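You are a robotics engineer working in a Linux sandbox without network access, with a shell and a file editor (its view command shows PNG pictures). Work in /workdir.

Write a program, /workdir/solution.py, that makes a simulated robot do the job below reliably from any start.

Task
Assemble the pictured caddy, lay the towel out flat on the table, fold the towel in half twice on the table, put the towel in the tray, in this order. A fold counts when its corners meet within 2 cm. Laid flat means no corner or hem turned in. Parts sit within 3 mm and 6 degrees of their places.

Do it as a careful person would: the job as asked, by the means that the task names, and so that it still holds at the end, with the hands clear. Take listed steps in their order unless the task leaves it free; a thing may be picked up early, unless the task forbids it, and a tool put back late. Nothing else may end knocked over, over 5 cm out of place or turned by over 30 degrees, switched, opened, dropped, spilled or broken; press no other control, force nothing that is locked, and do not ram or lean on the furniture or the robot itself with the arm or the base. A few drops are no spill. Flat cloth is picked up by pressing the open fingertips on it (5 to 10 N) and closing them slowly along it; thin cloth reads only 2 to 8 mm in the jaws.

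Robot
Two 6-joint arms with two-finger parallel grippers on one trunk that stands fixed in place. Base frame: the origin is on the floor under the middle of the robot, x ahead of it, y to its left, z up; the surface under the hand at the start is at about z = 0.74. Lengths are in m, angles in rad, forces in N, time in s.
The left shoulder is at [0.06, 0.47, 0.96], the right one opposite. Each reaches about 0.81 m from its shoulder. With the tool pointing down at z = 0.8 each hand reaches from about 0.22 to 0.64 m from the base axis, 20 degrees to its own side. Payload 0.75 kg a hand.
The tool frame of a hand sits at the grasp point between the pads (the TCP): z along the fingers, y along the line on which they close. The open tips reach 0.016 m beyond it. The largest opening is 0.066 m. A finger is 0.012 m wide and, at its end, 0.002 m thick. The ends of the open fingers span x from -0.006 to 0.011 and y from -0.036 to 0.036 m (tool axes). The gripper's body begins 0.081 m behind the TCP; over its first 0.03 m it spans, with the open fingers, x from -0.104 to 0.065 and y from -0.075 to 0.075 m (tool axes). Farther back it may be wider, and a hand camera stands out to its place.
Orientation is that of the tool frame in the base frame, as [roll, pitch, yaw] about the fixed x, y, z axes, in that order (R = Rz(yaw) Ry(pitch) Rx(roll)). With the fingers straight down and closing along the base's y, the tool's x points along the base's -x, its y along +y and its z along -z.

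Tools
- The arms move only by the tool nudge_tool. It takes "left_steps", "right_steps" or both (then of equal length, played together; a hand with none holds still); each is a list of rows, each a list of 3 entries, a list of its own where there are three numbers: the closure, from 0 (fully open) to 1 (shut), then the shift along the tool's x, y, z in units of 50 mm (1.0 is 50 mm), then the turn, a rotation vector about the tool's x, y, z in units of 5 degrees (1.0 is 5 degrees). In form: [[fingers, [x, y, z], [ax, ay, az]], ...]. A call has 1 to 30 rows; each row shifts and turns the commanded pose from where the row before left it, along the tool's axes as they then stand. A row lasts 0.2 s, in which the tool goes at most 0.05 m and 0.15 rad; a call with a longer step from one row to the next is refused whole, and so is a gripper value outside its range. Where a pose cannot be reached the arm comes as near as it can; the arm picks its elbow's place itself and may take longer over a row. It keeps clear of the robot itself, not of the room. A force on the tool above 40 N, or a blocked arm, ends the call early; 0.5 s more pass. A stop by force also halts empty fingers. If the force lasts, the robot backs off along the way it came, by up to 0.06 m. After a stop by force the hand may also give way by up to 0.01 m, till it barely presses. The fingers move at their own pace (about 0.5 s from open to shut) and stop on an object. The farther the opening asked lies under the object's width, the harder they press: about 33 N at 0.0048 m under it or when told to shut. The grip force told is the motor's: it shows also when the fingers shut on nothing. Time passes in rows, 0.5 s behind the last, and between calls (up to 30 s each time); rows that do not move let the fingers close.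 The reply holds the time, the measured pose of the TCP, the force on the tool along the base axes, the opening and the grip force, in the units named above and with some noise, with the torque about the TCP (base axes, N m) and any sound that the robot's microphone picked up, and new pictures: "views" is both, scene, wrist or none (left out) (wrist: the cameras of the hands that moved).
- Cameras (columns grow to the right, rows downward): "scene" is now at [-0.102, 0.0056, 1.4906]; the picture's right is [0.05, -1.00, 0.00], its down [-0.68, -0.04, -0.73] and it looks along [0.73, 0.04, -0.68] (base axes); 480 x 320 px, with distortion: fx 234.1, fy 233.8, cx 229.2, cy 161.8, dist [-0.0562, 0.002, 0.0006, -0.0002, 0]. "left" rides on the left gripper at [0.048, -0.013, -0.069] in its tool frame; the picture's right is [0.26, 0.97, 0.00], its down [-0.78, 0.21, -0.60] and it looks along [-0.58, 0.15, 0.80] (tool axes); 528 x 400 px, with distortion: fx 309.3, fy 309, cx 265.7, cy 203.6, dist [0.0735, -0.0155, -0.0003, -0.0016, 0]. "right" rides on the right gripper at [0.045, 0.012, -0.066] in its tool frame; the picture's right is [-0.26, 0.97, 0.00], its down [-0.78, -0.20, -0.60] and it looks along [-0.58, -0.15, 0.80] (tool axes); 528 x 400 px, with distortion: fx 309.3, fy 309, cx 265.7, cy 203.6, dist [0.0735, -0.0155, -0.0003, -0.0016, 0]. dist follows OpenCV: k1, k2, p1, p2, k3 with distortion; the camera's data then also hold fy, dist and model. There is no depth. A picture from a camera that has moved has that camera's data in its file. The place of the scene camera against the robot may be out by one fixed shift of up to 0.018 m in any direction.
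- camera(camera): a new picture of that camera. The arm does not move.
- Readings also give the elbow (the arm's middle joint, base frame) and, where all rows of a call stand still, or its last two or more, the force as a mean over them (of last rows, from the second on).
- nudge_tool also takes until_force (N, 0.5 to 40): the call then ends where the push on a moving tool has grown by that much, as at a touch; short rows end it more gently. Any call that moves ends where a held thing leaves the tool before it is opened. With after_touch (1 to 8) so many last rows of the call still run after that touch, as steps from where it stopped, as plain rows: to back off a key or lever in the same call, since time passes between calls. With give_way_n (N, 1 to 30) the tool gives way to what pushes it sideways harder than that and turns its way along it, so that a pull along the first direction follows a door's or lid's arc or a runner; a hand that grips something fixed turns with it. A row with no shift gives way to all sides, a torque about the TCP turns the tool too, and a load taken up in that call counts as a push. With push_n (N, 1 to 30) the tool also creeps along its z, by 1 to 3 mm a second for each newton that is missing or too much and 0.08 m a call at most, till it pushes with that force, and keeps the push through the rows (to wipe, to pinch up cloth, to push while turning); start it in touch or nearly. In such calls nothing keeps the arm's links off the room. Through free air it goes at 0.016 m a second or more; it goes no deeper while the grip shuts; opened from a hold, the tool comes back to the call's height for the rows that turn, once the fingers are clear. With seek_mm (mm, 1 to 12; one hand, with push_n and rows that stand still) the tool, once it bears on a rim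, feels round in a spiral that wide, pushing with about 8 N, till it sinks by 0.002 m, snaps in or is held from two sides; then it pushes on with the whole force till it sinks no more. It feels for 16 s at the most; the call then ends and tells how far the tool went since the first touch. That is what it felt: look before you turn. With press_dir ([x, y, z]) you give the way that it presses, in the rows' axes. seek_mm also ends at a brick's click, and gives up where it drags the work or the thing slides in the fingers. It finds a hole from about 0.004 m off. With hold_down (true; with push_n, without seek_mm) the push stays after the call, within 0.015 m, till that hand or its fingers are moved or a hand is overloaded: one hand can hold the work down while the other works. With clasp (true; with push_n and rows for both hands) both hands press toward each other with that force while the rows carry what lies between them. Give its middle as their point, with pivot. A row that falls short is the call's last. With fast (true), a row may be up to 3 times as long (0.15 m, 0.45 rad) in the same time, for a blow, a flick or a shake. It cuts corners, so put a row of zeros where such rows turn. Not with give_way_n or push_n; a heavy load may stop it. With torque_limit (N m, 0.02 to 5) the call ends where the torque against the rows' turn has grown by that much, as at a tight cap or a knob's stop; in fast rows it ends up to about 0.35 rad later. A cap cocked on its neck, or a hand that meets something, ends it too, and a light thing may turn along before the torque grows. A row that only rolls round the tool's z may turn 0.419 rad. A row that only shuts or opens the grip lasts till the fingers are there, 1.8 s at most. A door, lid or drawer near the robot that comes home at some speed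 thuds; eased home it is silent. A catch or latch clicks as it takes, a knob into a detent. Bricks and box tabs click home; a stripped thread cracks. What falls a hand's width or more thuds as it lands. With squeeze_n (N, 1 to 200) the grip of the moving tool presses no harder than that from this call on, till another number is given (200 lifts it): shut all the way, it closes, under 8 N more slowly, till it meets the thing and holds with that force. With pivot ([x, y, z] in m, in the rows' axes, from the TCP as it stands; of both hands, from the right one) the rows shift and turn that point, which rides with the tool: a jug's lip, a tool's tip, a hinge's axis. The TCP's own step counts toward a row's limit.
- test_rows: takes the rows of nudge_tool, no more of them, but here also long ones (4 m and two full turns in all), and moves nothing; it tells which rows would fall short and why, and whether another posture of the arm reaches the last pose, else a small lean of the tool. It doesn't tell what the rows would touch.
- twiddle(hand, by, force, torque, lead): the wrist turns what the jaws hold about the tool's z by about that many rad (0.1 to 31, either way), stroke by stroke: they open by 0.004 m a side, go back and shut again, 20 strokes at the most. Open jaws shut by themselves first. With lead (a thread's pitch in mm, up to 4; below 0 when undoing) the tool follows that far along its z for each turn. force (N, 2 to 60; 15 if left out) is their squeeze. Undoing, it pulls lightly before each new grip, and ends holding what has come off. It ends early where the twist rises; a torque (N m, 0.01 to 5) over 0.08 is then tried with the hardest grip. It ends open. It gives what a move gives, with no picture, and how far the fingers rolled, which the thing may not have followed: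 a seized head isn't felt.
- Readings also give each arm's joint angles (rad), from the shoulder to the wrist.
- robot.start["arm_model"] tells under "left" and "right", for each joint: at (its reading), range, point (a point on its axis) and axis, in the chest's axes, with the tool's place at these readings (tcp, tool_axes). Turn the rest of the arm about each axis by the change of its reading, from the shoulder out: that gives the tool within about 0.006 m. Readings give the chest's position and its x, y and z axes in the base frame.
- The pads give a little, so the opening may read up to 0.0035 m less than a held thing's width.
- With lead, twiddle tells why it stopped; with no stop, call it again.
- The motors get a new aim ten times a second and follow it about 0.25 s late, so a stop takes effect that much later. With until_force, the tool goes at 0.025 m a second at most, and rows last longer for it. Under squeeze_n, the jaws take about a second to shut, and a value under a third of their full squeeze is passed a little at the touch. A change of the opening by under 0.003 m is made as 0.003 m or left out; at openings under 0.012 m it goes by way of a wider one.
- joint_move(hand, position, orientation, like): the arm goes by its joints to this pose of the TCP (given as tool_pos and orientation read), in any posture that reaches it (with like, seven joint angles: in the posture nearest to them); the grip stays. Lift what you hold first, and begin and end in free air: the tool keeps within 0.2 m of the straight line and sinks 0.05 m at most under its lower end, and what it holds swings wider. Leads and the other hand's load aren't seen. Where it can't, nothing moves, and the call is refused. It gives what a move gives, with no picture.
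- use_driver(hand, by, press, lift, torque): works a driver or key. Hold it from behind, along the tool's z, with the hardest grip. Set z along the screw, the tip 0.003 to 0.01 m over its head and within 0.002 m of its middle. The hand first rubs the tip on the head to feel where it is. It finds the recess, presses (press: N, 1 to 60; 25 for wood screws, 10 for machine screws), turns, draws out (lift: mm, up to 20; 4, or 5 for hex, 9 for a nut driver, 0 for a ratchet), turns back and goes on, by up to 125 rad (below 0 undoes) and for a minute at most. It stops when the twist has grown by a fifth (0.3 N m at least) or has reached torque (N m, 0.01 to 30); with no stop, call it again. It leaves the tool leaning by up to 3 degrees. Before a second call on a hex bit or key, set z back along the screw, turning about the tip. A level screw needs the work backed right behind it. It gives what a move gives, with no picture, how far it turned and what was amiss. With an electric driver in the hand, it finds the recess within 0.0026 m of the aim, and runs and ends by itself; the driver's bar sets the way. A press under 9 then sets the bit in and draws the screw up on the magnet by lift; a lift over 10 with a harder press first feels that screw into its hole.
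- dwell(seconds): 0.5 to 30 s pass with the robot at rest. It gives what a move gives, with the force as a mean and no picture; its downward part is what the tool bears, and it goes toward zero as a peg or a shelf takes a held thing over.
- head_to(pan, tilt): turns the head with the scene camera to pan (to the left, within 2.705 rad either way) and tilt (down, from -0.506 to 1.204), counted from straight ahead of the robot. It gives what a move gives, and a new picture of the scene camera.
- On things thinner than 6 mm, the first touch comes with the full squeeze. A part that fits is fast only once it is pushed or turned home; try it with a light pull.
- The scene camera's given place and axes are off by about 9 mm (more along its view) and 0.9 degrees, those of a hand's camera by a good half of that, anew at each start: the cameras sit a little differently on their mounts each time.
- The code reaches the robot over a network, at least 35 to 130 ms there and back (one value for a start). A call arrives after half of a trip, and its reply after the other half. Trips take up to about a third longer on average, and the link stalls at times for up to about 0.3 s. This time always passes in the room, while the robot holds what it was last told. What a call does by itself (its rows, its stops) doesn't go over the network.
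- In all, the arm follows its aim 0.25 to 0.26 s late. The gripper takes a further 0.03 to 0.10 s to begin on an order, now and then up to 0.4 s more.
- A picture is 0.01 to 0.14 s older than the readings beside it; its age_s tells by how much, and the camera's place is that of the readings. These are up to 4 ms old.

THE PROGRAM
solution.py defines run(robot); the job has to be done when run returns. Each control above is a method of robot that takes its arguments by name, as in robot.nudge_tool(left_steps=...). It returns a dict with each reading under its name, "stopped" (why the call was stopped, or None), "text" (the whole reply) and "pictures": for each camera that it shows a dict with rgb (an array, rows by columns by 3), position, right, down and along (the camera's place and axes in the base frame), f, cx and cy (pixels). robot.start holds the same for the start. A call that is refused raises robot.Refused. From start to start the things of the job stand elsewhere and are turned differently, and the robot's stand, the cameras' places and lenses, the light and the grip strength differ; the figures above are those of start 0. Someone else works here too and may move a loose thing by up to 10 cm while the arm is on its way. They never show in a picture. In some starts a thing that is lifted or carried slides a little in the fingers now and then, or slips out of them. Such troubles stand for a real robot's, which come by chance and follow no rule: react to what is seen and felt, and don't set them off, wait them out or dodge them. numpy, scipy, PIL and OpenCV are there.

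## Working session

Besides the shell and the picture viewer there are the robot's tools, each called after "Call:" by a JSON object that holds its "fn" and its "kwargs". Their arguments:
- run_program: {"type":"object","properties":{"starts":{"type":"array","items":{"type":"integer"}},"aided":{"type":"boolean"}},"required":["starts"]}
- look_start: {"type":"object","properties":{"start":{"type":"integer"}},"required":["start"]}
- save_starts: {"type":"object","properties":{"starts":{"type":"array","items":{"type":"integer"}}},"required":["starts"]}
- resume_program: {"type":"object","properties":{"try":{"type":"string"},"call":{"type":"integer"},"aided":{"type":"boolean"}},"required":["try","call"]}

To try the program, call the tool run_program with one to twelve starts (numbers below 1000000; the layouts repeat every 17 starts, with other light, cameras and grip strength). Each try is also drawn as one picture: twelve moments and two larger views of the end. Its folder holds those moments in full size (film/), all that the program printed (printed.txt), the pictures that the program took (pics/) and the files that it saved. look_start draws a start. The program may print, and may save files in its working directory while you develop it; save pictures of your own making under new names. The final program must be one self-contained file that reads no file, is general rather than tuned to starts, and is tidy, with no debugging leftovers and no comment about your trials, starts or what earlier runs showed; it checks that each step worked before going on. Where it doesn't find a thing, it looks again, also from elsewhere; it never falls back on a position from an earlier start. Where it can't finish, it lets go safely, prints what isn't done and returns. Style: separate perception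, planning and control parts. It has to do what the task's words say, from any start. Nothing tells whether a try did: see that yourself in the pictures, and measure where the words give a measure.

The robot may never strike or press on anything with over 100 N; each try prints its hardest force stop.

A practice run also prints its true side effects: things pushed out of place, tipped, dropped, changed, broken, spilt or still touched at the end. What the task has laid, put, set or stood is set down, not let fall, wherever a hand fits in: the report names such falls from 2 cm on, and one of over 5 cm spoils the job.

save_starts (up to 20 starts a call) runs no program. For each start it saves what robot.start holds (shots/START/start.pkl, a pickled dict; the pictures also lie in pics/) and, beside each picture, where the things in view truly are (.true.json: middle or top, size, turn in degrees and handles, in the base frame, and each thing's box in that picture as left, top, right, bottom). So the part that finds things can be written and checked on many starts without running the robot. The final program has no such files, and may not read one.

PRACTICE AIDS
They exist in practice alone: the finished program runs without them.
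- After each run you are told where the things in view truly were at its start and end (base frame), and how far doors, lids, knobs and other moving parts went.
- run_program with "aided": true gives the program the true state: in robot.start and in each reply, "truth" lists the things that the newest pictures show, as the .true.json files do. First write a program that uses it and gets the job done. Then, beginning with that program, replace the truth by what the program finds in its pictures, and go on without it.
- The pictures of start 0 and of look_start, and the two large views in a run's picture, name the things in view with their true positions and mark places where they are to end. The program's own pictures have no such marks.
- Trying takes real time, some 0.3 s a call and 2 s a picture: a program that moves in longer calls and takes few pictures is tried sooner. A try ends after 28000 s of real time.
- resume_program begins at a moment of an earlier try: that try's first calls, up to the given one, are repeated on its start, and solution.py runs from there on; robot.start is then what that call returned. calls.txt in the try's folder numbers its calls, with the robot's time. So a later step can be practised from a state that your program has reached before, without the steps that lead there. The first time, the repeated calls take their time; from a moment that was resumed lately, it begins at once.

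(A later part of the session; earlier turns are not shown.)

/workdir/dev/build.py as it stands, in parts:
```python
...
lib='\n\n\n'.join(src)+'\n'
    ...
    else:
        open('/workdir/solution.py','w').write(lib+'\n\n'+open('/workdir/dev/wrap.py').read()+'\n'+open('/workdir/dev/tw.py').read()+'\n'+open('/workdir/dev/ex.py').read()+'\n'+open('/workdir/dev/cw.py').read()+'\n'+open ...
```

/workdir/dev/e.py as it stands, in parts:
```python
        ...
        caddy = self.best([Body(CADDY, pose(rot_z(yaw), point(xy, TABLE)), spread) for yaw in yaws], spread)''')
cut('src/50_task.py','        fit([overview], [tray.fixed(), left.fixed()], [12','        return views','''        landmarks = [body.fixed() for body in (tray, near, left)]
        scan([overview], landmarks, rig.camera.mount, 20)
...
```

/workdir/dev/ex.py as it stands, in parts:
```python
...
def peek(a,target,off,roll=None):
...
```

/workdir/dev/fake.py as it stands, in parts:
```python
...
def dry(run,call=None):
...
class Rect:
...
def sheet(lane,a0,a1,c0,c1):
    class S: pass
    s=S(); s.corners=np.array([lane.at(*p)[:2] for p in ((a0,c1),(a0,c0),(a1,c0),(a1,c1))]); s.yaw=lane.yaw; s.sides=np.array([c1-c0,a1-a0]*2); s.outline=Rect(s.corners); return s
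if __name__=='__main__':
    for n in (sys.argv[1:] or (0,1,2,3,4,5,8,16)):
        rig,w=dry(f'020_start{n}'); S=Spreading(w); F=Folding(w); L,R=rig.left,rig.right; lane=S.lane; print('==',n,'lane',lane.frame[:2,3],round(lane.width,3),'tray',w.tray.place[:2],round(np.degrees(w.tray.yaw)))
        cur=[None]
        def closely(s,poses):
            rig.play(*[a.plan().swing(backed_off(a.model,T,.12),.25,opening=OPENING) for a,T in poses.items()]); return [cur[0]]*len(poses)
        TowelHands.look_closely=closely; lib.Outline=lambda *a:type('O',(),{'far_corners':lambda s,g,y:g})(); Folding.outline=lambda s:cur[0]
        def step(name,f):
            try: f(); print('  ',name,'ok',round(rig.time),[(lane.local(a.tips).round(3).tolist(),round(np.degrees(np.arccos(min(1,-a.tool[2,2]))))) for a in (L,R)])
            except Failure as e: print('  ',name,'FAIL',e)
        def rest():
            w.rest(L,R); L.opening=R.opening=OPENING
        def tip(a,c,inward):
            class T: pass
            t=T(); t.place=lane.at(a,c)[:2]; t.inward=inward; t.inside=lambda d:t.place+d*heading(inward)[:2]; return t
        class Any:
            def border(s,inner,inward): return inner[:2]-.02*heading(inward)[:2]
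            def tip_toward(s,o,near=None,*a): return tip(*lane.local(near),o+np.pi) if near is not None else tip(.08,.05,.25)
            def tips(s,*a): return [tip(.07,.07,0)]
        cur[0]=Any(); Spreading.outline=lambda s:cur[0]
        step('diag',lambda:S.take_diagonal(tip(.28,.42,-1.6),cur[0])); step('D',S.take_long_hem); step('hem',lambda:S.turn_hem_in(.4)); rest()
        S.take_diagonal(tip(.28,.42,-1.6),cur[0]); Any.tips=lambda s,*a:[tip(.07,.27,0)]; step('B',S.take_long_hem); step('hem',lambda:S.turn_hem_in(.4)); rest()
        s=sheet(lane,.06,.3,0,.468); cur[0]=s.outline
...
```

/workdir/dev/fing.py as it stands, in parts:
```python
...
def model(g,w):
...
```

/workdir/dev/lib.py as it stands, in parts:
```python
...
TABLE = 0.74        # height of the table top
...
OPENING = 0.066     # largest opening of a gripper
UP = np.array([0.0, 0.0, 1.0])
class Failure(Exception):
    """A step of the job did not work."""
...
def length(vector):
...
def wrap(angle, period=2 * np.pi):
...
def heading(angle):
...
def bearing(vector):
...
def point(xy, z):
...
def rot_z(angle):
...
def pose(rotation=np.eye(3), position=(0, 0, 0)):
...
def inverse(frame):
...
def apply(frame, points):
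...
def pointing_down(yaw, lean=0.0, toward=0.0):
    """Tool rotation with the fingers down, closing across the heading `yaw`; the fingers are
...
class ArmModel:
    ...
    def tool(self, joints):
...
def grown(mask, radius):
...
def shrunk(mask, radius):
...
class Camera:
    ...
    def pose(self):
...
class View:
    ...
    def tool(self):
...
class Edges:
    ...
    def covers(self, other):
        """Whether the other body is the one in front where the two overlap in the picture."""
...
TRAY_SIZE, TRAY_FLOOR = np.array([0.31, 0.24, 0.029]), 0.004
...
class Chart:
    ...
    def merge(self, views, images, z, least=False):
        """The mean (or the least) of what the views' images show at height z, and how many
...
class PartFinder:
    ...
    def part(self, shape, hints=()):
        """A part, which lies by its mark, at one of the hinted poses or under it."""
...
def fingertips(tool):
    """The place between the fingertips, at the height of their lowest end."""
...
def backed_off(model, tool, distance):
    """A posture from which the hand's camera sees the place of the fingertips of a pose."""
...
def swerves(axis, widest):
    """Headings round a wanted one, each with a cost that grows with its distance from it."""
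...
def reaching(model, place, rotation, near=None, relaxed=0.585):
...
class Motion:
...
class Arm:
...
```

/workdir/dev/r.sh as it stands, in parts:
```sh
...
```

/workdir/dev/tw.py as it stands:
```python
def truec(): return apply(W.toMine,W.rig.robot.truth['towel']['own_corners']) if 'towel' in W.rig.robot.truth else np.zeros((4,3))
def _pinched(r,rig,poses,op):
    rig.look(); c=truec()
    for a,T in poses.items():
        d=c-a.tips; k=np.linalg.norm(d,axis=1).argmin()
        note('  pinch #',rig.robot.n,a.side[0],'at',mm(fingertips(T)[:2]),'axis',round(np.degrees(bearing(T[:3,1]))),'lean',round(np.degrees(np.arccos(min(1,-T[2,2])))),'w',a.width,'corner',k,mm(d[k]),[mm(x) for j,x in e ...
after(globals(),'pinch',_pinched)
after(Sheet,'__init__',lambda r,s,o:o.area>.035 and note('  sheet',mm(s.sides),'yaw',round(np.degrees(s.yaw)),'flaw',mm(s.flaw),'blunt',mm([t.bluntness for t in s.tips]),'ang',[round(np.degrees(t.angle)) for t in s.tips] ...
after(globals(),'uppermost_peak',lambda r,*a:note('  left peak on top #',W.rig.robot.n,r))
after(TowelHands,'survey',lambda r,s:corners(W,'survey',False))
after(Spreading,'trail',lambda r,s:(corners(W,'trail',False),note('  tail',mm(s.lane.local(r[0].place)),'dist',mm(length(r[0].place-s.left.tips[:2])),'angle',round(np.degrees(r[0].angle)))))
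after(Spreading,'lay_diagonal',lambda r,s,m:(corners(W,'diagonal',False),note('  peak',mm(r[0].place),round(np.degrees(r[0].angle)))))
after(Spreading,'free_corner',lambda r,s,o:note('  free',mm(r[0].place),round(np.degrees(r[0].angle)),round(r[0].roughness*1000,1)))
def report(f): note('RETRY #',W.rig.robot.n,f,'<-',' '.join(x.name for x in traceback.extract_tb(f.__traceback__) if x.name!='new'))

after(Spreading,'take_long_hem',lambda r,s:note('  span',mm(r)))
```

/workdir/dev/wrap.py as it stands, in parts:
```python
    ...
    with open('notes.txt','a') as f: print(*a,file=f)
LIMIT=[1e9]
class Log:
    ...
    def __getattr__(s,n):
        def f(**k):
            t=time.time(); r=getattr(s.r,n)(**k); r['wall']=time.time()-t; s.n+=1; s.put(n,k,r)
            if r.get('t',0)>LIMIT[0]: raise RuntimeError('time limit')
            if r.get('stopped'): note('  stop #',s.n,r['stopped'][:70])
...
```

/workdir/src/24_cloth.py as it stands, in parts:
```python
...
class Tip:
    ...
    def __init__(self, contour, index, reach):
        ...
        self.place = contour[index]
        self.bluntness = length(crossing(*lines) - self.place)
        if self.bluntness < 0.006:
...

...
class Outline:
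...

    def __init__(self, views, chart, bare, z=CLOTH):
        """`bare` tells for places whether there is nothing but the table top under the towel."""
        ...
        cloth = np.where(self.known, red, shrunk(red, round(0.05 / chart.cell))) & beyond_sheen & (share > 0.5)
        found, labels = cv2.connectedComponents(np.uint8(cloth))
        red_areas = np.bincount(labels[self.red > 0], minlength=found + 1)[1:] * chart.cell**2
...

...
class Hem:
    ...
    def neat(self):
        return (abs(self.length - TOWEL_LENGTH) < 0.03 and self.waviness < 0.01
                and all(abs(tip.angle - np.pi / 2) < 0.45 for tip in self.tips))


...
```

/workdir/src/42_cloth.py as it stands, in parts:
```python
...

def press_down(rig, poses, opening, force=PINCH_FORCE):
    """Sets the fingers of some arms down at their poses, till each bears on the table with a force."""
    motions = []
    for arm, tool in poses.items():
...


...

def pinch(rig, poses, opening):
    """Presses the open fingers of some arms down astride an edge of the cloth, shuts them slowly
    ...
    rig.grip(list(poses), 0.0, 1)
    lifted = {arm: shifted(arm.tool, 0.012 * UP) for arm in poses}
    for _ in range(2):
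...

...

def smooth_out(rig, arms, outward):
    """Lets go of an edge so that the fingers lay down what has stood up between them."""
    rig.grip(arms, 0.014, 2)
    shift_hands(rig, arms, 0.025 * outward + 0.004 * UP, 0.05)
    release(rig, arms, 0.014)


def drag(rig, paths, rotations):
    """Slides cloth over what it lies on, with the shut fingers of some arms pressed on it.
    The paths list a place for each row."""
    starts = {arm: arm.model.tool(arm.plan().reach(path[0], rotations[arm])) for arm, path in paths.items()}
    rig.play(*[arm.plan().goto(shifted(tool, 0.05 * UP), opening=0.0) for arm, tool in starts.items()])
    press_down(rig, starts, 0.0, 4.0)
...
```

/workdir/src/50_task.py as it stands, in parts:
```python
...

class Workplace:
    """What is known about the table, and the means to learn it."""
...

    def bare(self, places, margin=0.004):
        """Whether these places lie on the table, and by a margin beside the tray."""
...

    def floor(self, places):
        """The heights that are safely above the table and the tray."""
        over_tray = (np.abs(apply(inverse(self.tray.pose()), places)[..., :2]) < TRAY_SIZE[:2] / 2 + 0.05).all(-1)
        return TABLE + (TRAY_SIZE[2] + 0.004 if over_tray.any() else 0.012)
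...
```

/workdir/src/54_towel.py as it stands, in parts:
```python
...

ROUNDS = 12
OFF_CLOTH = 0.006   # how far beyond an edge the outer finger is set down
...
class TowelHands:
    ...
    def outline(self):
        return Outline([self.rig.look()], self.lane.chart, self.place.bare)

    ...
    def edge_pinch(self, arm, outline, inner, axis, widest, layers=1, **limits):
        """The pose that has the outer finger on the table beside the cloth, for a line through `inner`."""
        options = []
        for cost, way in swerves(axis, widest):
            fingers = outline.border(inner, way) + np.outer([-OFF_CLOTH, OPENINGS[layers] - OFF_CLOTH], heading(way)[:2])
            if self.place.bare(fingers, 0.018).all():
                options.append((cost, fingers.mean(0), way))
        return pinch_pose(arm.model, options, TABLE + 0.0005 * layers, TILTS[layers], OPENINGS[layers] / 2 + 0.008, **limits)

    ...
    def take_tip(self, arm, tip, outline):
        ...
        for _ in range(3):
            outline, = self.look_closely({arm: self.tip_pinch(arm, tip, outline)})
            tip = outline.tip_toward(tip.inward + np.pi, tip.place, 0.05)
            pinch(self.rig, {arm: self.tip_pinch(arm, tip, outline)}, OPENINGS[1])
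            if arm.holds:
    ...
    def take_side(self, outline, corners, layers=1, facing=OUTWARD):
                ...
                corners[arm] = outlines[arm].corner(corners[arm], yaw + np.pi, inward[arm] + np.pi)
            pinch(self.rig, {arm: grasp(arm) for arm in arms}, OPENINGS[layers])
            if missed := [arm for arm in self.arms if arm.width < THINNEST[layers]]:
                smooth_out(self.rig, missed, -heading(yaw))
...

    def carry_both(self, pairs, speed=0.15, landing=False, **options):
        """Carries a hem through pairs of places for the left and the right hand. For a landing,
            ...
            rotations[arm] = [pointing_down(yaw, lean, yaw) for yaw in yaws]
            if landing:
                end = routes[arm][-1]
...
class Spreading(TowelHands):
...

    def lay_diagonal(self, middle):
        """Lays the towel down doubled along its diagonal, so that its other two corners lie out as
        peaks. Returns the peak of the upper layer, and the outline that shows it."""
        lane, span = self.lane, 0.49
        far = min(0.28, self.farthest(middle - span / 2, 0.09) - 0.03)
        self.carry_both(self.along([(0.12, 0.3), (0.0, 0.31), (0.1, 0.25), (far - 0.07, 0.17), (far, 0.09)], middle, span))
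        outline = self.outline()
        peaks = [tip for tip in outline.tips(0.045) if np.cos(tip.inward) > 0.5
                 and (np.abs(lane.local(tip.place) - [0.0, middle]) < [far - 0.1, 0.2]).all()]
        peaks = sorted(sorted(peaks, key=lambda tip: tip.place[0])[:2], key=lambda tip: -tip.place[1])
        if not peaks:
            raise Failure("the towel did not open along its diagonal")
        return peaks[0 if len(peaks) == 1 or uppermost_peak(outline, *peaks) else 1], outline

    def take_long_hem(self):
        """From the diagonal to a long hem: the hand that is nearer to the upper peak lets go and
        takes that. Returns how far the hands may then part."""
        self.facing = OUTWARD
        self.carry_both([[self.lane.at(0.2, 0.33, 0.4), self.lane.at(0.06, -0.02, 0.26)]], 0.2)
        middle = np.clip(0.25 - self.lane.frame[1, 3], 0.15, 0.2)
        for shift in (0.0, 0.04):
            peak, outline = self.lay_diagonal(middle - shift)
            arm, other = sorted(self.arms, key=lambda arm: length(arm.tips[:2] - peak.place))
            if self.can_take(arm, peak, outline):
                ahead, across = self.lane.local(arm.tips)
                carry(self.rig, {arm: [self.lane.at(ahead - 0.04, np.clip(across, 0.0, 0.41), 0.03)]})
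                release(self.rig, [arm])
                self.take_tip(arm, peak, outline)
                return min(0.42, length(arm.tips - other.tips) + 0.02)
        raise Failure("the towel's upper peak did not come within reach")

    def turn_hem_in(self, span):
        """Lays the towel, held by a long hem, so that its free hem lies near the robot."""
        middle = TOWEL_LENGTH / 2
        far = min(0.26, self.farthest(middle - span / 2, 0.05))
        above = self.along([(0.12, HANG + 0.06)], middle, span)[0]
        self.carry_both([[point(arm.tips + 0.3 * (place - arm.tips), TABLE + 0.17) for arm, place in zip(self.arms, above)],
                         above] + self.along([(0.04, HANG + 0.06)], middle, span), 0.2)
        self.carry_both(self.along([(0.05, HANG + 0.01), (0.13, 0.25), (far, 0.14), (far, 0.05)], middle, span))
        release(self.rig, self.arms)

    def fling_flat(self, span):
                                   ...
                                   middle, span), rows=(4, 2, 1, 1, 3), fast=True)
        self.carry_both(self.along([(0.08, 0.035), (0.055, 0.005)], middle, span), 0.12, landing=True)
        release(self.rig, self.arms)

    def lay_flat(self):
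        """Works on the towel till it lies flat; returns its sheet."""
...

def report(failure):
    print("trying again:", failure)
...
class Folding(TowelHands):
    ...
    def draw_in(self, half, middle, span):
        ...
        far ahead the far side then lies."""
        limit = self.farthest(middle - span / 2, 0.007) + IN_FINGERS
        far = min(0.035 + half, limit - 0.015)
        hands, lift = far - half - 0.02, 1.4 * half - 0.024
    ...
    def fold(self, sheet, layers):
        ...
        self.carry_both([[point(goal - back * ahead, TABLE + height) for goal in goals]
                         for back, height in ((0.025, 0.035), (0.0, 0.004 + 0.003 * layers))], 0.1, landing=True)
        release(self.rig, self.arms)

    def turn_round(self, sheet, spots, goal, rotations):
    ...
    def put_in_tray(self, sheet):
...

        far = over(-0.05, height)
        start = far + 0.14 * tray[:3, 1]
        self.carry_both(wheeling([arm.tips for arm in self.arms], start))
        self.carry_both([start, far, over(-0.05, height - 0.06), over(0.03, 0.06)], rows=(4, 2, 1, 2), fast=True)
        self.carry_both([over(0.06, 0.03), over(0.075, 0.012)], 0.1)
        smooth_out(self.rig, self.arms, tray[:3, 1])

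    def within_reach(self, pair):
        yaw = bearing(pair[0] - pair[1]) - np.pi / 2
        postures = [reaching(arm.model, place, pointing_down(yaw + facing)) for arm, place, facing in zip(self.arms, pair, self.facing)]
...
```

View /workdir/view/a.png

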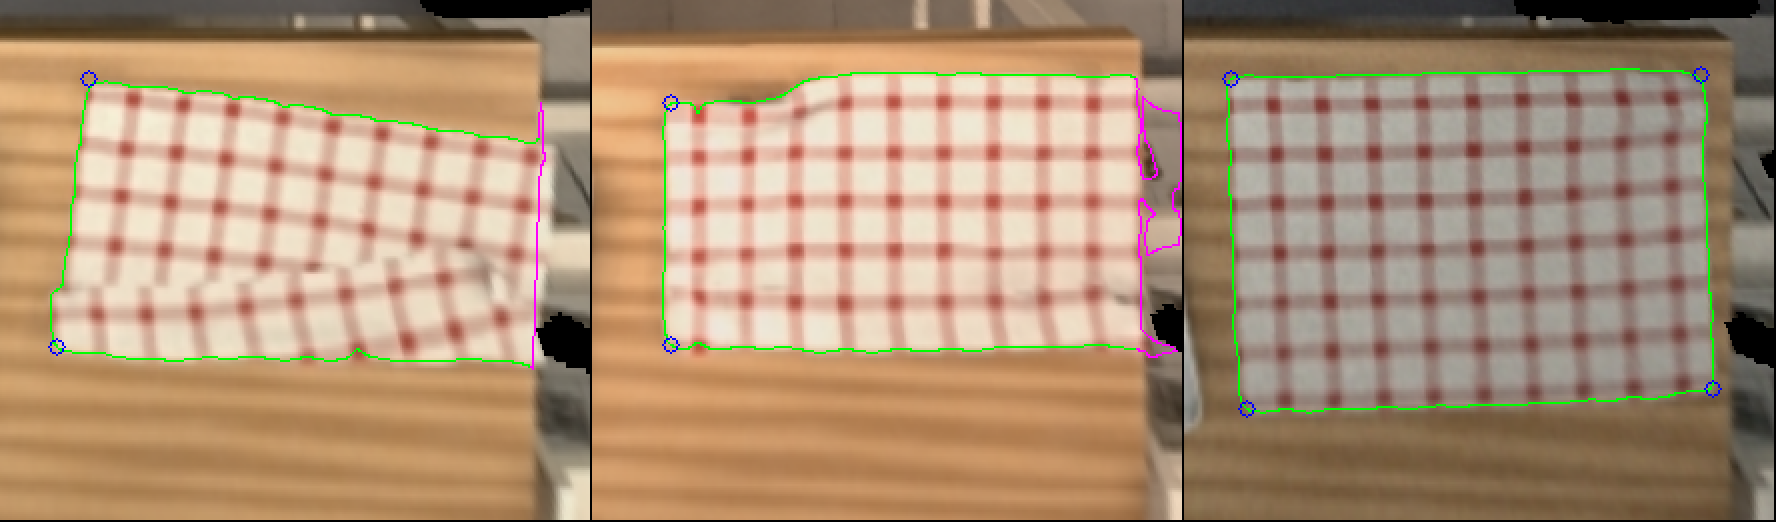

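```bash
cd /workdir; grep -n 'bare' src/*.py dev/*.py dev/exp/[cw]2.py | grep -v '^dev/lib\|^dev/t[0-9]' | cut -c1-140; python3 - <<'E'
import sys; sys.path.insert(0,'dev')
from sub import *
f='src/24_cloth.py'
cut(f,'    def __init__(self, views, chart, bare','        found, labels =','''    def __init__(self, views, chart, table):
        """`table` tells which places lie on the table, and at which of them it is bare."""
        share, count = chart.merge(views, [clothness(view) for view in views], CLOTH, least=True)
        self.red = chart.merge(views, [redness(view) for view in views], CLOTH)[0]
        top = table.covers(chart.xy)
        self.chart, self.known = chart, (count > 0) & table.bare(chart.xy)
        checks = shrunk(self.red > 0, 1) & top
        red = grown(checks, round(0.054 / chart.cell))
        beyond_sheen = grown(shrunk(share > 0.78, round(0.002 / chart.cell)), round(0.006 / chart.cell))
        cloth = np.where(self.known, red, shrunk(red, round(0.05 / chart.cell))) & top & beyond_sheen & (share > 0.5)
        cloth |= grown(checks, 1) & grown(cloth, round(0.012 / chart.cell)) & top
''')
f='src/50_task.py'
cut(f,'    def bare(self','    def floor(self','''    def covers(self, places):
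        """Whether these places lie within the table's edges."""
        near, left = (own_places(edge, places)[..., 0] for edge in (self.near_edge, self.left_edge))
        return (near < -0.004) & (left < -0.007)

    def bare(self, places, margin=0.004):
        """Whether these places lie on the table, and by a margin beside the tray."""
        return self.covers(places) & (np.abs(own_places(self.tray, places)) > TRAY_SIZE[:2] / 2 + margin).any(-1)

''')
sub(f,"(np.abs(apply(inverse(self.tray.pose()), places)[..., :2]) < TRAY_SIZE","(np.abs(own_places(self.tray, places)) < TRAY_SIZE")
sub(f,'class Workplace:','''def own_places(body, places):
    """Places on the table as seen from a body that stands on it."""
    return (places[..., :2] - body.place[:2]) @ rot_z(body.yaw)[:2, :2]


class Workplace:''')
f='src/54_towel.py'
sub(f,'self.place.bare)','self.place)',0)
cut(f,'TILTS = ','HANG =','')
sub(f,'[-OFF_CLOTH, OPENINGS[layers] - OFF_CLOTH]','[-OFF_CLOTH, bite.opening - OFF_CLOTH]')
sub(f,'''        options = []
        for cost, way in swerves(axis, widest):''','''        options, bite = [], BITES[layers]
        for cost, way in swerves(axis, widest):''')
sub(f,'TILTS[layers], OPENINGS[layers] / 2 + 0.008, **limits)','bite.tilt, bite.sweep, **limits)')
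sub(f,'outline)}, OPENINGS[1])','outline)})')
sub(f,'for arm in arms}, OPENINGS[layers])','for arm in arms}, layers)')
sub(f,'THINNEST[layers]','BITES[layers].thinnest')
cut(f,'    def lay_diagonal(self','    def turn_hem_in','''    def lay_diagonal(self, middle):
        """Lays the towel down doubled along its diagonal, so that its other two corners lie out as
        peaks. Returns the outline."""
        span, height = 0.49, 0.09
        far = min(0.28, self.farthest(middle - span / 2, height) - 0.03)
        self.carry_both(self.along([(0.12, 0.3), (0.0, 0.31), (0.1, 0.25), (far - 0.07, 0.17), (far, height)], middle, span))
        outline = self.outline()
        lack = 0.035 - self.lane.local(outline.tip_toward(self.lane.yaw + np.pi).place)[0]
        if lack > 0.01:
            self.carry_both(self.along([(far, height + 1.3 * lack), (far, height)], middle, span))
            outline = self.outline()
        return outline

    def upper_peak(self, outline):
        """Of the peaks of the doubled towel, the one that no cloth lies on."""
        hands = self.lane.local((self.left.tips + self.right.tips) / 2)
        peaks = [tip for tip in outline.tips(0.07, 2.2) if np.cos(tip.inward - self.lane.yaw) > 0.4
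                 and self.lane.local(tip.place)[0] < hands[0] - 0.07 and abs(self.lane.local(tip.place)[1] - hands[1]) < 0.21]
        peaks = sorted(sorted(peaks, key=lambda tip: tip.place[0])[:2], key=lambda tip: -tip.place[1])
        if not peaks:
            raise Failure("the towel did not open along its diagonal")
        return peaks[0 if len(peaks) == 1 or uppermost_peak(outline, *peaks) else 1]

    def take_long_hem(self):
        """From the diagonal to a long hem: the hand that is nearer to the upper peak lets go and
        takes that. Returns how far the hands may then part."""
        self.facing = OUTWARD
        self.carry_both([[self.lane.at(0.2, 0.33, 0.4), self.lane.at(0.06, -0.02, 0.26)]], 0.2)
        middle = np.clip(0.25 - self.lane.frame[1, 3], 0.15, 0.2)
        for shift in (0.0, 0.04):
            outline = self.lay_diagonal(middle - shift)
            hem = Hem(outline, self.lane.yaw)
            if hem.length > 0.42 and self.lane.local(hem.corners.mean(0))[0] < 0.13:
                return 0.43
            peak = self.upper_peak(outline)
            arm, other = sorted(self.arms, key=lambda arm: length(arm.tips[:2] - peak.place))
            if self.can_take(arm, peak, outline):
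                ahead, across = self.lane.local(arm.tips)
                carry(self.rig, {arm: [self.lane.at(ahead - 0.04, np.clip(across, 0.0, 0.41), 0.03)]})
                release(self.rig, [arm])
                self.take_tip(arm, peak, outline)
                return min(0.42, length(arm.tips - other.tips) + 0.02)
        raise Failure("the towel's upper peak did not come within reach")

''')
sub(f,'''0.12, landing=True)
        release(self.rig, self.arms)

    def lay_flat''','''0.12, landing=True)
        smooth_out(self.rig, self.arms, -heading(self.lane.yaw))

    def lay_flat''')
cut(f,'    def lay_flat(self','def report','''    def lay_flat(self, anew=False):
        """Works on the towel till it lies flat; returns its sheet. A fling smooths all but the hem
        that is held, so a faulty near hem is first turned away from the robot."""
        moves = []
        for _ in range(ROUNDS):
            try:
                outline = self.survey()
                if lies_as(sheet := Sheet(outline), TOWEL_LENGTH, TOWEL_WIDTH):
                    return sheet
                hem = Hem(outline, self.lane.yaw)
                spread = outline.area > (0.33 if hem.neat else 0.45) * TOWEL_LENGTH * TOWEL_WIDTH and 0.36 < hem.length < 0.51
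                if anew or not spread or moves.count("turn") == 3 or len(moves) == 7:
                    anew, moves = False, []
                    self.take_diagonal(*self.free_corner(outline))
                    self.turn_hem_in(self.take_long_hem())
                    continue
                moves.append("fling" if hem.neat and moves[-2:] != ["fling"] * 2 else "turn")
                self.take_side(outline, hem.corners)
                span = min(self.span + 0.008, TOWEL_LENGTH - 2 * INSET - 0.003)
                self.fling_flat(span) if moves[-1] == "fling" else self.turn_hem_in(span)
            except Failure as failure:
                report(failure)
                self.let_go()
        raise Failure("the towel could not be laid flat")


''')
sub(f,'ROUNDS = 12','ROUNDS = 24')
sub(f,'''        limit = self.farthest(middle - span / 2, 0.007) + IN_FINGERS
        far = min(0.035 + half, limit - 0.015)''','''        limit = self.farthest(middle - span / 2, 0.007) + IN_FINGERS
        far = min(0.035 + half, limit - 0.02)''')
sub(f,'''0.1, landing=True)
        release(self.rig, self.arms)
''','''0.1, landing=True)
        smooth_out(self.rig, self.arms, point(ahead, 0))
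''')
cut(f,'        far = over(-0.05, height)','        smooth_out(self.rig, self.arms, tray','''        far = over(-0.05, height)
        start = far + 0.13 * tray[:3, 1]
        self.carry_both(wheeling([arm.tips for arm in self.arms], start))
        leaning = {arm: [arm.model.tool(arm.plan().reach(place, pointing_down(self.place.tray.yaw)))[:3, :3]]
                   for arm, place in zip(self.arms, far)}
        carry(self.rig, {arm: [place] for arm, place in zip(self.arms, start)}, rotations=leaning)
        self.carry_both([start, far, over(-0.05, height - 0.065), over(0.02, 0.06)], rows=(3, 1, 1, 2), fast=True, first=leaning)
        self.carry_both([over(0.045, 0.03), over(0.06, 0.012)], 0.1)
''')
sub(f,'def carry_both(self, pairs, speed=0.15, landing=False, **options):','def carry_both(self, pairs, speed=0.15, landing=False, first=None, **options):')
sub(f,'''            if landing:''','''            if first:
                rotations[arm][:1] = first[arm]
            if landing:''')
f='src/42_cloth.py'
sub(f,'''

def press_down''','''
# How a pinch is made, by the number of layers: the opening, the tilt that brings the outer finger to
# the table, the way that the hand goes as it shuts, and the least that the jaws read with all in them.
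Bite = collections.namedtuple("Bite", "opening tilt sweep thinnest")
BITES = {1: Bite(0.03, 0.04, 0.0, 0.001), 2: Bite(0.032, 0.1, 0.024, 0.001), 4: Bite(0.04, 0.16, 0.028, 0.0035)}


def press_down''')
cut(f,'def pinch(rig','    lifted = {','''def pinch(rig, poses, layers=1):
    """Presses the open fingers of some arms down astride an edge of the cloth, shuts them slowly
    and eases off. Cloth that slides on the fingers meanwhile ends a call, which is then taken up again."""
    opening, _, sweep, _ = BITES[layers]
    press_down(rig, poses, opening)
    presses = {arm: arm.press for arm in poses}
    for _ in range(4 if sweep else 0):
        with contextlib.suppress(Stopped):
            if sweeps := [sweeping(arm, tool, opening, presses[arm]) for arm, tool in poses.items() if arm.width > 0.012]:
                rig.play(*sweeps)
            break
    rig.grip(list(poses), 0.0, 1 if sweep else 4)
''')
cut(f,'def smooth_out','def drag(','''def smooth_out(rig, arms, outward):
    """Lets go of an edge so that the fingers lay down what has stood up between them."""
    rig.grip(arms, 0.014, 1)
    routes = {}
    for arm in arms:
        places = [arm.tips + way * outward + 0.002 * UP for way in (0.025, 0.018, 0.01)]
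        routes[arm] = [next((place for place in places if reaching(arm.model, place, arm.tool[:3, :3]) is not None), arm.tips)]
    carry(rig, routes, 0.05, {arm: [arm.tool[:3, :3]] for arm in arms})
    shift_hands(rig, arms, 0.06 * UP)


''')
E
sed -i 's/w\.bare)/w)/' dev/t53.py dev/t55.py; python3 dev/build.py; dev/r.sh t55 026 | cut -c1-90 | head -30; dev/r.sh t53
```

```text
src/23_parts.py:83:    def __init__(self, views, known, bare, middle, extent):
src/23_parts.py:86:        self.bare = bare(self.chart.xy)
src/23_parts.py:90:        mark, free = MARKS[shape], self.bare.copy()
src/24_cloth.py:55:    def __init__(self, views, chart, bare, z=CLOTH):
src/24_cloth.py:56:        """`bare` tells for places whether there is nothing but the table top under the towel."""
src/24_cloth.py:59:        self.chart, self.known = chart, (count > 0) & bare(chart.xy)
src/50_task.py:18:    def bare(self, places, margin=0.004):
src/52_caddy.py:40:        finder = PartFinder(views, self.fixtures, self.place.bare, middle, 0.36)
src/52_caddy.py:72:        finder = PartFinder(views, self.others(body), self.place.bare, body.middle, 0.1)
src/54_towel.py:39:        return Outline([self.rig.look()], self.lane.chart, self.place.bare)
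src/54_towel.py:46:        return Outline([view], Chart(place - 0.12, place + 0.12, 0.001), self.place.bare)
src/54_towel.py:58:            if self.place.bare(fingers, 0.018).all():
src/54_towel.py:155:        outline = Outline(views, self.lane.chart, self.place.bare)
src/54_towel.py:314:        goals = Outline(views + [self.rig.look()], self.lane.chart, self.place.bare).far_corners(guesses, self.lane.yaw)
0 47 area 0.76 len 453 wav 3 [(99, 1, 15), (96, 4, 7)] True
1 60 area 0.41 len 527 wav 18 [(53, 12, 9), (41, 18, 5)] False
1 104 area 0.70 len 469 wav 6 [(105, 4, 7), (87, 6, 4)] True
1 127 area 0.99 len 457 wav 7 [(85, 3, 0), (98, 5, 1)] True
1 146 area 0.52 len 478 wav 6 [(80, 7, 146), (93, 5, 147)] True
16 34 area 0.39 len 455 wav 15 [(96, 3, 0), (107, 2, 5)] False
16 119 area 0.74 len 479 wav 4 [(95, 5, 10), (90, 4, 3)] True
2 177 area 0.54 len 432 wav 9 [(139, 5, 26), (93, 6, 18)] False
2 205 area 0.76 len 463 wav 21 [(93, 6, 3), (86, 8, 27)] False
2 229 area 0.96 len 464 wav 23 [(94, 5, 7), (102, 5, 32)] False
3 46 area 0.82 len 461 wav 6 [(90, 1, 9), (96, 3, 4)] True
4 47 area 0.75 len 456 wav 18 [(106, 6, 7), (125, 5, 30)] False
4 62 area 0.90 len 455 wav 17 [(95, 3, 2), (74, 9, 6)] False
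4 77 area 0.92 len 471 wav 10 [(86, 5, 7), (119, 2, 12)] False
4 92 area 0.95 len 469 wav 13 [(95, 3, 3), (110, 4, 17)] False
4 108 area 0.93 len 476 wav 9 [(87, 5, 6), (110, 4, 18)] True
5 56 area 0.74 len 440 wav 13 [(137, 10, 15), (91, 6, 4)] False
5 68 area 0.81 len 469 wav 16 [(83, 4, 2), (93, 5, 16)] False
5 81 area 0.98 len 467 wav 13 [(71, 10, 6), (104, 4, 15)] False
5 94 area 0.98 len 470 wav 14 [(77, 8, 4), (117, 4, 10)] False
5 108 area 0.99 len 465 wav 14 [(81, 7, 3), (114, 4, 4)] False
8 62 area 0.70 len 469 wav 4 [(110, 6, 10), (91, 4, 3)] True
8 76 area 1.02 len 471 wav 4 [(109, 4, 19), (84, 7, 4)] True
8 97 area 0.52 len 481 wav 3 [(81, 8, 162), (89, 5, 155)] True
```

View /workdir/view/a.png

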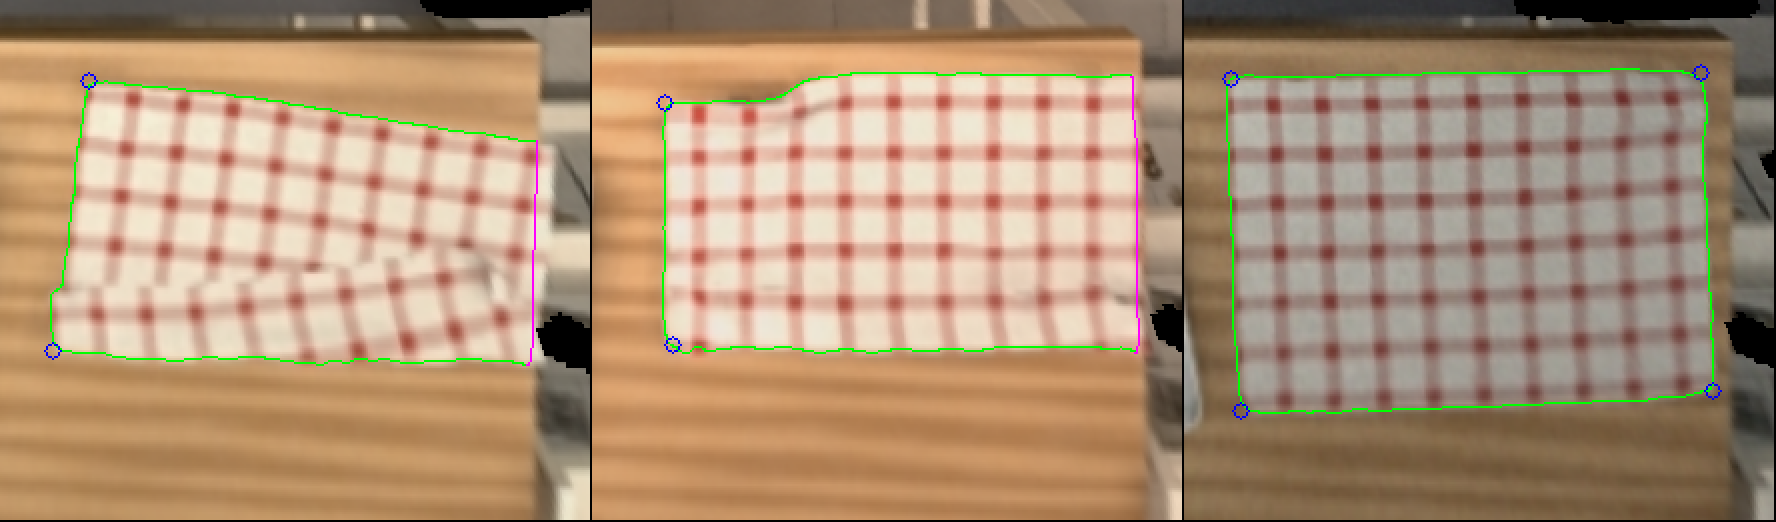

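```bash
cd /workdir; python3 - <<'E'
import sys; sys.path.insert(0,'dev')
from sub import *
sub('src/24_cloth.py','self.waviness < 0.01','self.waviness < 0.0085')
sub('dev/wrap.py',"LIMIT=[1e9]","LIMIT=[1e9,1e9]; T0=time.time()")
sub('dev/wrap.py',"if r.get('t',0)>LIMIT[0]:","if r.get('t',0)>LIMIT[0] or time.time()-T0>LIMIT[1]:")
open('dev/tw.py','w').write('''def truec(): return apply(W.toMine,W.rig.robot.truth['towel']['own_corners']) if 'towel' in W.rig.robot.truth else np.zeros((4,3))
def _pinched(r,rig,poses,layers=1):
    rig.look(); c=truec()
    for a,T in poses.items():
        a.look(); d=c-a.tips; k=np.linalg.norm(d,axis=1).argmin()
        note('  pinch #',rig.robot.n,a.side[0],layers,'at',mm(fingertips(T)[:2]),'ax',round(np.degrees(bearing(T[:3,1]))),'lean',round(np.degrees(np.arccos(min(1,-T[2,2])))),'w',a.width,'c',k,mm(d[k]),[mm(x) for j,x in enumerate(d) if j!=k and length(x)<.06])
after(globals(),'pinch',_pinched)
after(Sheet,'__init__',lambda r,s,o:o.area>.03 and s.flaw<.035 and note('  sheet',mm(s.sides),'yaw',round(np.degrees(s.yaw)),'flaw',mm(s.flaw),'blunt',mm([t.bluntness for t in s.tips]),'ang',[round(np.degrees(t.angle)) for t in s.tips],'area',round(o.area/TOWEL_LENGTH/TOWEL_WIDTH,2)))
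after(Hem,'__init__',lambda r,s,o,y:s.length>.3 and note('  hem',mm(s.length),'wav',mm(s.waviness),[round(np.degrees(t.angle)) for t in s.tips],s.neat,'area',round(o.area/TOWEL_LENGTH/TOWEL_WIDTH,2)))
after(globals(),'uppermost_peak',lambda r,*a:note('  left peak on top #',W.rig.robot.n,r))
after(TowelHands,'survey',lambda r,s:corners(W,'survey',False))
after(Spreading,'trail',lambda r,s:(corners(W,'trail',False),note('  tail',mm(s.lane.local(r[0].place)),'dist',mm(length(r[0].place-s.left.tips[:2])),'angle',round(np.degrees(r[0].angle)))))
after(Spreading,'lay_diagonal',lambda r,s,m:corners(W,'diagonal',False))
after(Spreading,'upper_peak',lambda r,s,o:note('  peak',mm(r.place),round(np.degrees(r.angle))))
after(Spreading,'free_corner',lambda r,s,o:note('  free',mm(r[0].place),round(np.degrees(r[0].angle)),round(r[0].roughness*1000,1)))
def report(f): note('RETRY #',W.rig.robot.n,f,'<-',' '.join(x.name for x in traceback.extract_tb(f.__traceback__) if x.name!='new'))
after(Spreading,'fling_flat',lambda r,s,x:note('MOVE fling',mm(x)))
after(Spreading,'turn_hem_in',lambda r,s,x:note('MOVE turn',mm(x)))
_so=smooth_out
def smooth_out(rig,arms,out):
    corners(W,'  before wipe'); note('   tips',[mm(a.tips-[0,0,TABLE]) for a in arms]); _so(rig,arms,out)
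def spread(tag):
    c=truec(); D=np.linalg.norm(c[:,None]-c[None],axis=2); note(tag,'#',W.rig.robot.n,'t',round(W.rig.reading['t']),'01,23',mm([D[0,1],D[2,3]]),'max',mm(D.max()),W.rig.robot.truth.get('towel',{}).get('lies_open'))
''')
s=open('dev/fake.py').read()
i=s.index("if __name__=='__main__':")
s=s[:i]+'''if __name__=='__main__':
    for n in (sys.argv[1:] or (0,1,2,3,4,5,8,16)):
        rig,w=dry(f'026_start{n}'); S=Spreading(w); F=Folding(w); L,R=rig.left,rig.right; lane=S.lane; print('==',n)
        cur=[None]; Arm.width=property(lambda s:max(.0045,s.opening))
        def closely(s,poses):
            rig.play(*[a.plan().swing(backed_off(a.model,T,.12),.25,opening=OPENING) for a,T in poses.items()]); return [cur[0]]*len(poses)
        TowelHands.look_closely=closely; lib.Outline=lambda *a:type('O',(),{'far_corners':lambda s,g,y:g})(); Folding.outline=lambda s:cur[0]
        def step(name,f):
            try: f(); print('  ',name,'ok',round(rig.time),[(lane.local(a.tips).round(3).tolist(),round(np.degrees(np.arccos(min(1,-a.tool[2,2]))))) for a in (L,R)])
            except Failure as e: print('  ',name,'FAIL',e)
        def rest():
            w.rest(L,R); L.opening=R.opening=OPENING
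        s=sheet(lane,.06,.3,0,.468); cur[0]=s.outline
        step('side',lambda:S.take_side(s.outline,s.corners[:2])); step('fling',lambda:S.fling_flat(.43)); rest()
        S.take_side(s.outline,s.corners[:2]); step('hem',lambda:S.turn_hem_in(.43)); rest()
        s=sheet(lane,.035,.365,0,.468); cur[0]=s.outline; step('fold1',lambda:F.fold(s,1)); rest()
        s=sheet(lane,.035,.2,0,.468); step('turn',lambda:F.turn_strip(s))
        c=lane.local(R.tips)[1]-.047
        rest(); s=sheet(lane,.03,.498,c,c+.165); cur[0]=s.outline; step('fold2',lambda:F.fold(s,2))
        far=lane.local(R.tips)[0]; s=sheet(lane,far-.234,far,c,c+.165); rest(); step('packet',lambda:F.turn_packet(s)); rest()
        s=sheet(lane,.04,.21,.037,.272); cur[0]=s.outline; step('tray',lambda:F.put_in_tray(s)); print('     in tray',[apply(inverse(w.tray.pose()),a.tips).round(3) for a in (L,R)]); rest()
'''
open('dev/fake.py','w').write(s)
E
cat > dev/exp/w7.py <<'E'
def over(F,arm,target,off):
    F.rig.grip([arm],OPENING,1); peek(arm,point(target,TABLE),np.array(off)); 
@guarded
def run(robot):
    LIMIT[1]=2500
    rig,w=setup(robot); S=Spreading(w); F=Folding(w); L,R=F.arms
    BITES[1]=[Bite(.03,.03,0,.001),Bite(.038,.03,0,.001),Bite(.03,.08,0,.001)][w.number%3]; note('bite',BITES[1])
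    sheet=S.lay_flat(); spread('FLAT')
    over(F,L,sheet.corners[2:].mean(0),[-.1,0,.33])
    F.fold(sheet,1); sheet=Sheet(F.survey()); spread('HALF')
    over(F,L,sheet.corners[2:].mean(0),[-.05,0,.33])
    F.turn_strip(sheet); sheet=Sheet(F.survey()); spread('TURNED')
    F.fold(sheet,2); sheet=Sheet(F.survey()); spread('QUARTER')
    over(F,L,sheet.corners[2:].mean(0),[-.03,0,.2])
    F.turn_packet(sheet); sheet=Sheet(F.survey()); spread('PACKET')
    F.put_in_tray(sheet); w.rest(L,R); corners(w,'tray'); spread('TRAY')
    over(F,R,w.tray.place,[-.1,-.05,.28]); w.rest(L,R)
E
python3 dev/build.py w7; dev/r.sh fake | grep -v jump | cut -c1-120
```

```text
== 0
   side ok 10 [([0.07, 0.451], 6), ([0.07, 0.017], 2)]
   fling ok 23 [([0.03, 0.449], 0), ([0.03, 0.019], 0)]
   hem ok 47 [([0.26, 0.449], 0), ([0.26, 0.019], 25)]
   fold1 ok 74 [([0.201, 0.451], 0), ([0.201, 0.017], 16)]
   turn ok 95 [([0.45, 0.162], 33), ([0.07, 0.127], 22)]
   fold2 ok 126 [([0.256, 0.228], 0), ([0.241, 0.108], 57)]
   packet ok 147 [([0.18, 0.225], 0), ([0.07, 0.1], 29)]
   tray FAIL the left arm cannot reach [ 0.37 -0.11  0.94]
     in tray [array([-0.105,  0.08 ,  0.195]), array([0.081, 0.08 , 0.195])]
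== 1
   side ok 10 [([0.069, 0.451], 2), ([0.069, 0.017], 9)]
   fling ok 23 [([0.03, 0.449], 0), ([0.03, 0.019], 9)]
   hem ok 47 [([0.26, 0.449], 0), ([0.26, 0.019], 40)]
   fold1 ok 75 [([0.201, 0.451], 0), ([0.201, 0.017], 36)]
   turn ok 95 [([0.41, 0.092], 48), ([0.07, 0.057], 16)]
   fold2 ok 128 [([0.251, 0.163], 0), ([0.244, 0.041], 47)]
   packet ok 148 [([0.18, 0.225], 0), ([0.07, 0.1], 29)]
   tray FAIL the left arm cannot reach [ 0.42 -0.07  0.94]
     in tray [array([-0.106,  0.1  ,  0.195]), array([0.082, 0.1  , 0.195])]
== 2
   side ok 10 [([0.07, 0.451], 9), ([0.069, 0.017], 2)]
   fling ok 23 [([0.03, 0.449], 0), ([0.03, 0.019], 0)]
   hem ok 48 [([0.26, 0.449], 0), ([0.26, 0.019], 24)]
   fold1 ok 75 [([0.201, 0.451], 0), ([0.201, 0.017], 15)]
   turn ok 96 [([0.45, 0.172], 34), ([0.07, 0.137], 22)]
   fold2 ok 128 [([0.251, 0.238], 0), ([0.244, 0.118], 47)]
   packet ok 149 [([0.18, 0.225], 0), ([0.07, 0.1], 29)]
   tray FAIL the left arm cannot reach [ 0.31 -0.11  0.94]
     in tray [array([-0.108,  0.08 ,  0.195]), array([0.084, 0.08 , 0.195])]
== 3
   side ok 10 [([0.07, 0.451], 2), ([0.069, 0.017], 20)]
   fling ok 23 [([0.03, 0.449], 0), ([0.03, 0.019], 20)]
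   hem ok 47 [([0.26, 0.449], 0), ([0.26, 0.019], 48)]
   fold1 ok 74 [([0.201, 0.451], 0), ([0.201, 0.017], 46)]
   turn ok 95 [([0.45, 0.092], 31), ([0.07, 0.057], 28)]
   fold2 ok 127 [([0.221, 0.158], 0), ([0.196, 0.038], 46)]
   packet ok 147 [([0.18, 0.225], 0), ([0.07, 0.1], 40)]
   tray ok 182 [([0.144, -0.072], 4), ([0.325, -0.125], 28)]
     in tray [array([-0.106,  0.085,  0.074]), array([0.082, 0.085, 0.074])]
== 4
   side ok 10 [([0.07, 0.451], 4), ([0.069, 0.017], 17)]
   fling ok 23 [([0.03, 0.449], 0), ([0.03, 0.019], 17)]
   hem ok 47 [([0.26, 0.449], 0), ([0.26, 0.019], 42)]
   fold1 ok 75 [([0.201, 0.451], 0), ([0.201, 0.017], 39)]
   turn ok 96 [([0.45, 0.092], 34), ([0.07, 0.057], 23)]
   fold2 ok 128 [([0.241, 0.158], 0), ([0.216, 0.038], 46)]
   packet ok 148 [([0.18, 0.225], 0), ([0.07, 0.1], 35)]
   tray ok 184 [([0.068, -0.095], 2), ([0.258, -0.071], 21)]
     in tray [array([-0.108,  0.085,  0.074]), array([0.084, 0.085, 0.074])]
== 5
   side ok 10 [([0.069, 0.451], 2), ([0.069, 0.017], 2)]
   fling ok 23 [([0.03, 0.449], 0), ([0.03, 0.019], 0)]
   hem ok 48 [([0.26, 0.449], 0), ([0.26, 0.019], 24)]
   fold1 ok 75 [([0.201, 0.451], 0), ([0.201, 0.017], 14)]
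   turn ok 95 [([0.425, 0.192], 47), ([0.07, 0.157], 21)]
   fold2 ok 127 [([0.251, 0.262], 0), ([0.236, 0.139], 53)]
   packet ok 147 [([0.18, 0.225], 0), ([0.07, 0.1], 29)]
   tray FAIL the left arm cannot reach [ 0.47 -0.07  0.94]
     in tray [array([-0.108,  0.165,  0.195]), array([0.084, 0.165, 0.195])]
== 8
   side ok 10 [([0.07, 0.451], 2), ([0.07, 0.017], 4)]
   fling ok 23 [([0.03, 0.449], 0), ([0.03, 0.019], 3)]
   hem ok 47 [([0.26, 0.449], 0), ([0.26, 0.019], 32)]
   fold1 ok 75 [([0.201, 0.451], 0), ([0.201, 0.017], 25)]
   turn ok 95 [([0.45, 0.132], 39), ([0.07, 0.097], 22)]
   fold2 ok 127 [([0.251, 0.2], 0), ([0.244, 0.078], 47)]
   packet ok 148 [([0.18, 0.225], 0), ([0.07, 0.1], 29)]
   tray FAIL the left arm cannot reach [ 0.36 -0.08  0.94]
     in tray [array([-0.106,  0.08 ,  0.195]), array([0.082, 0.08 , 0.195])]
== 16
   side ok 10 [([0.069, 0.451], 2), ([0.07, 0.017], 2)]
   fling ok 23 [([0.03, 0.449], 0), ([0.03, 0.019], 0)]
   hem ok 47 [([0.26, 0.449], 0), ([0.26, 0.019], 23)]
   fold1 ok 74 [([0.201, 0.451], 0), ([0.201, 0.017], 13)]
   turn ok 95 [([0.42, 0.192], 49), ([0.07, 0.157], 19)]
   fold2 ok 126 [([0.256, 0.262], 0), ([0.241, 0.139], 54)]
   packet ok 147 [([0.18, 0.225], 0), ([0.07, 0.1], 29)]
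   tray FAIL the left arm cannot reach [ 0.41 -0.09  0.94]
     in tray [array([-0.106,  0.165,  0.195]), array([0.082, 0.165, 0.195])]
```

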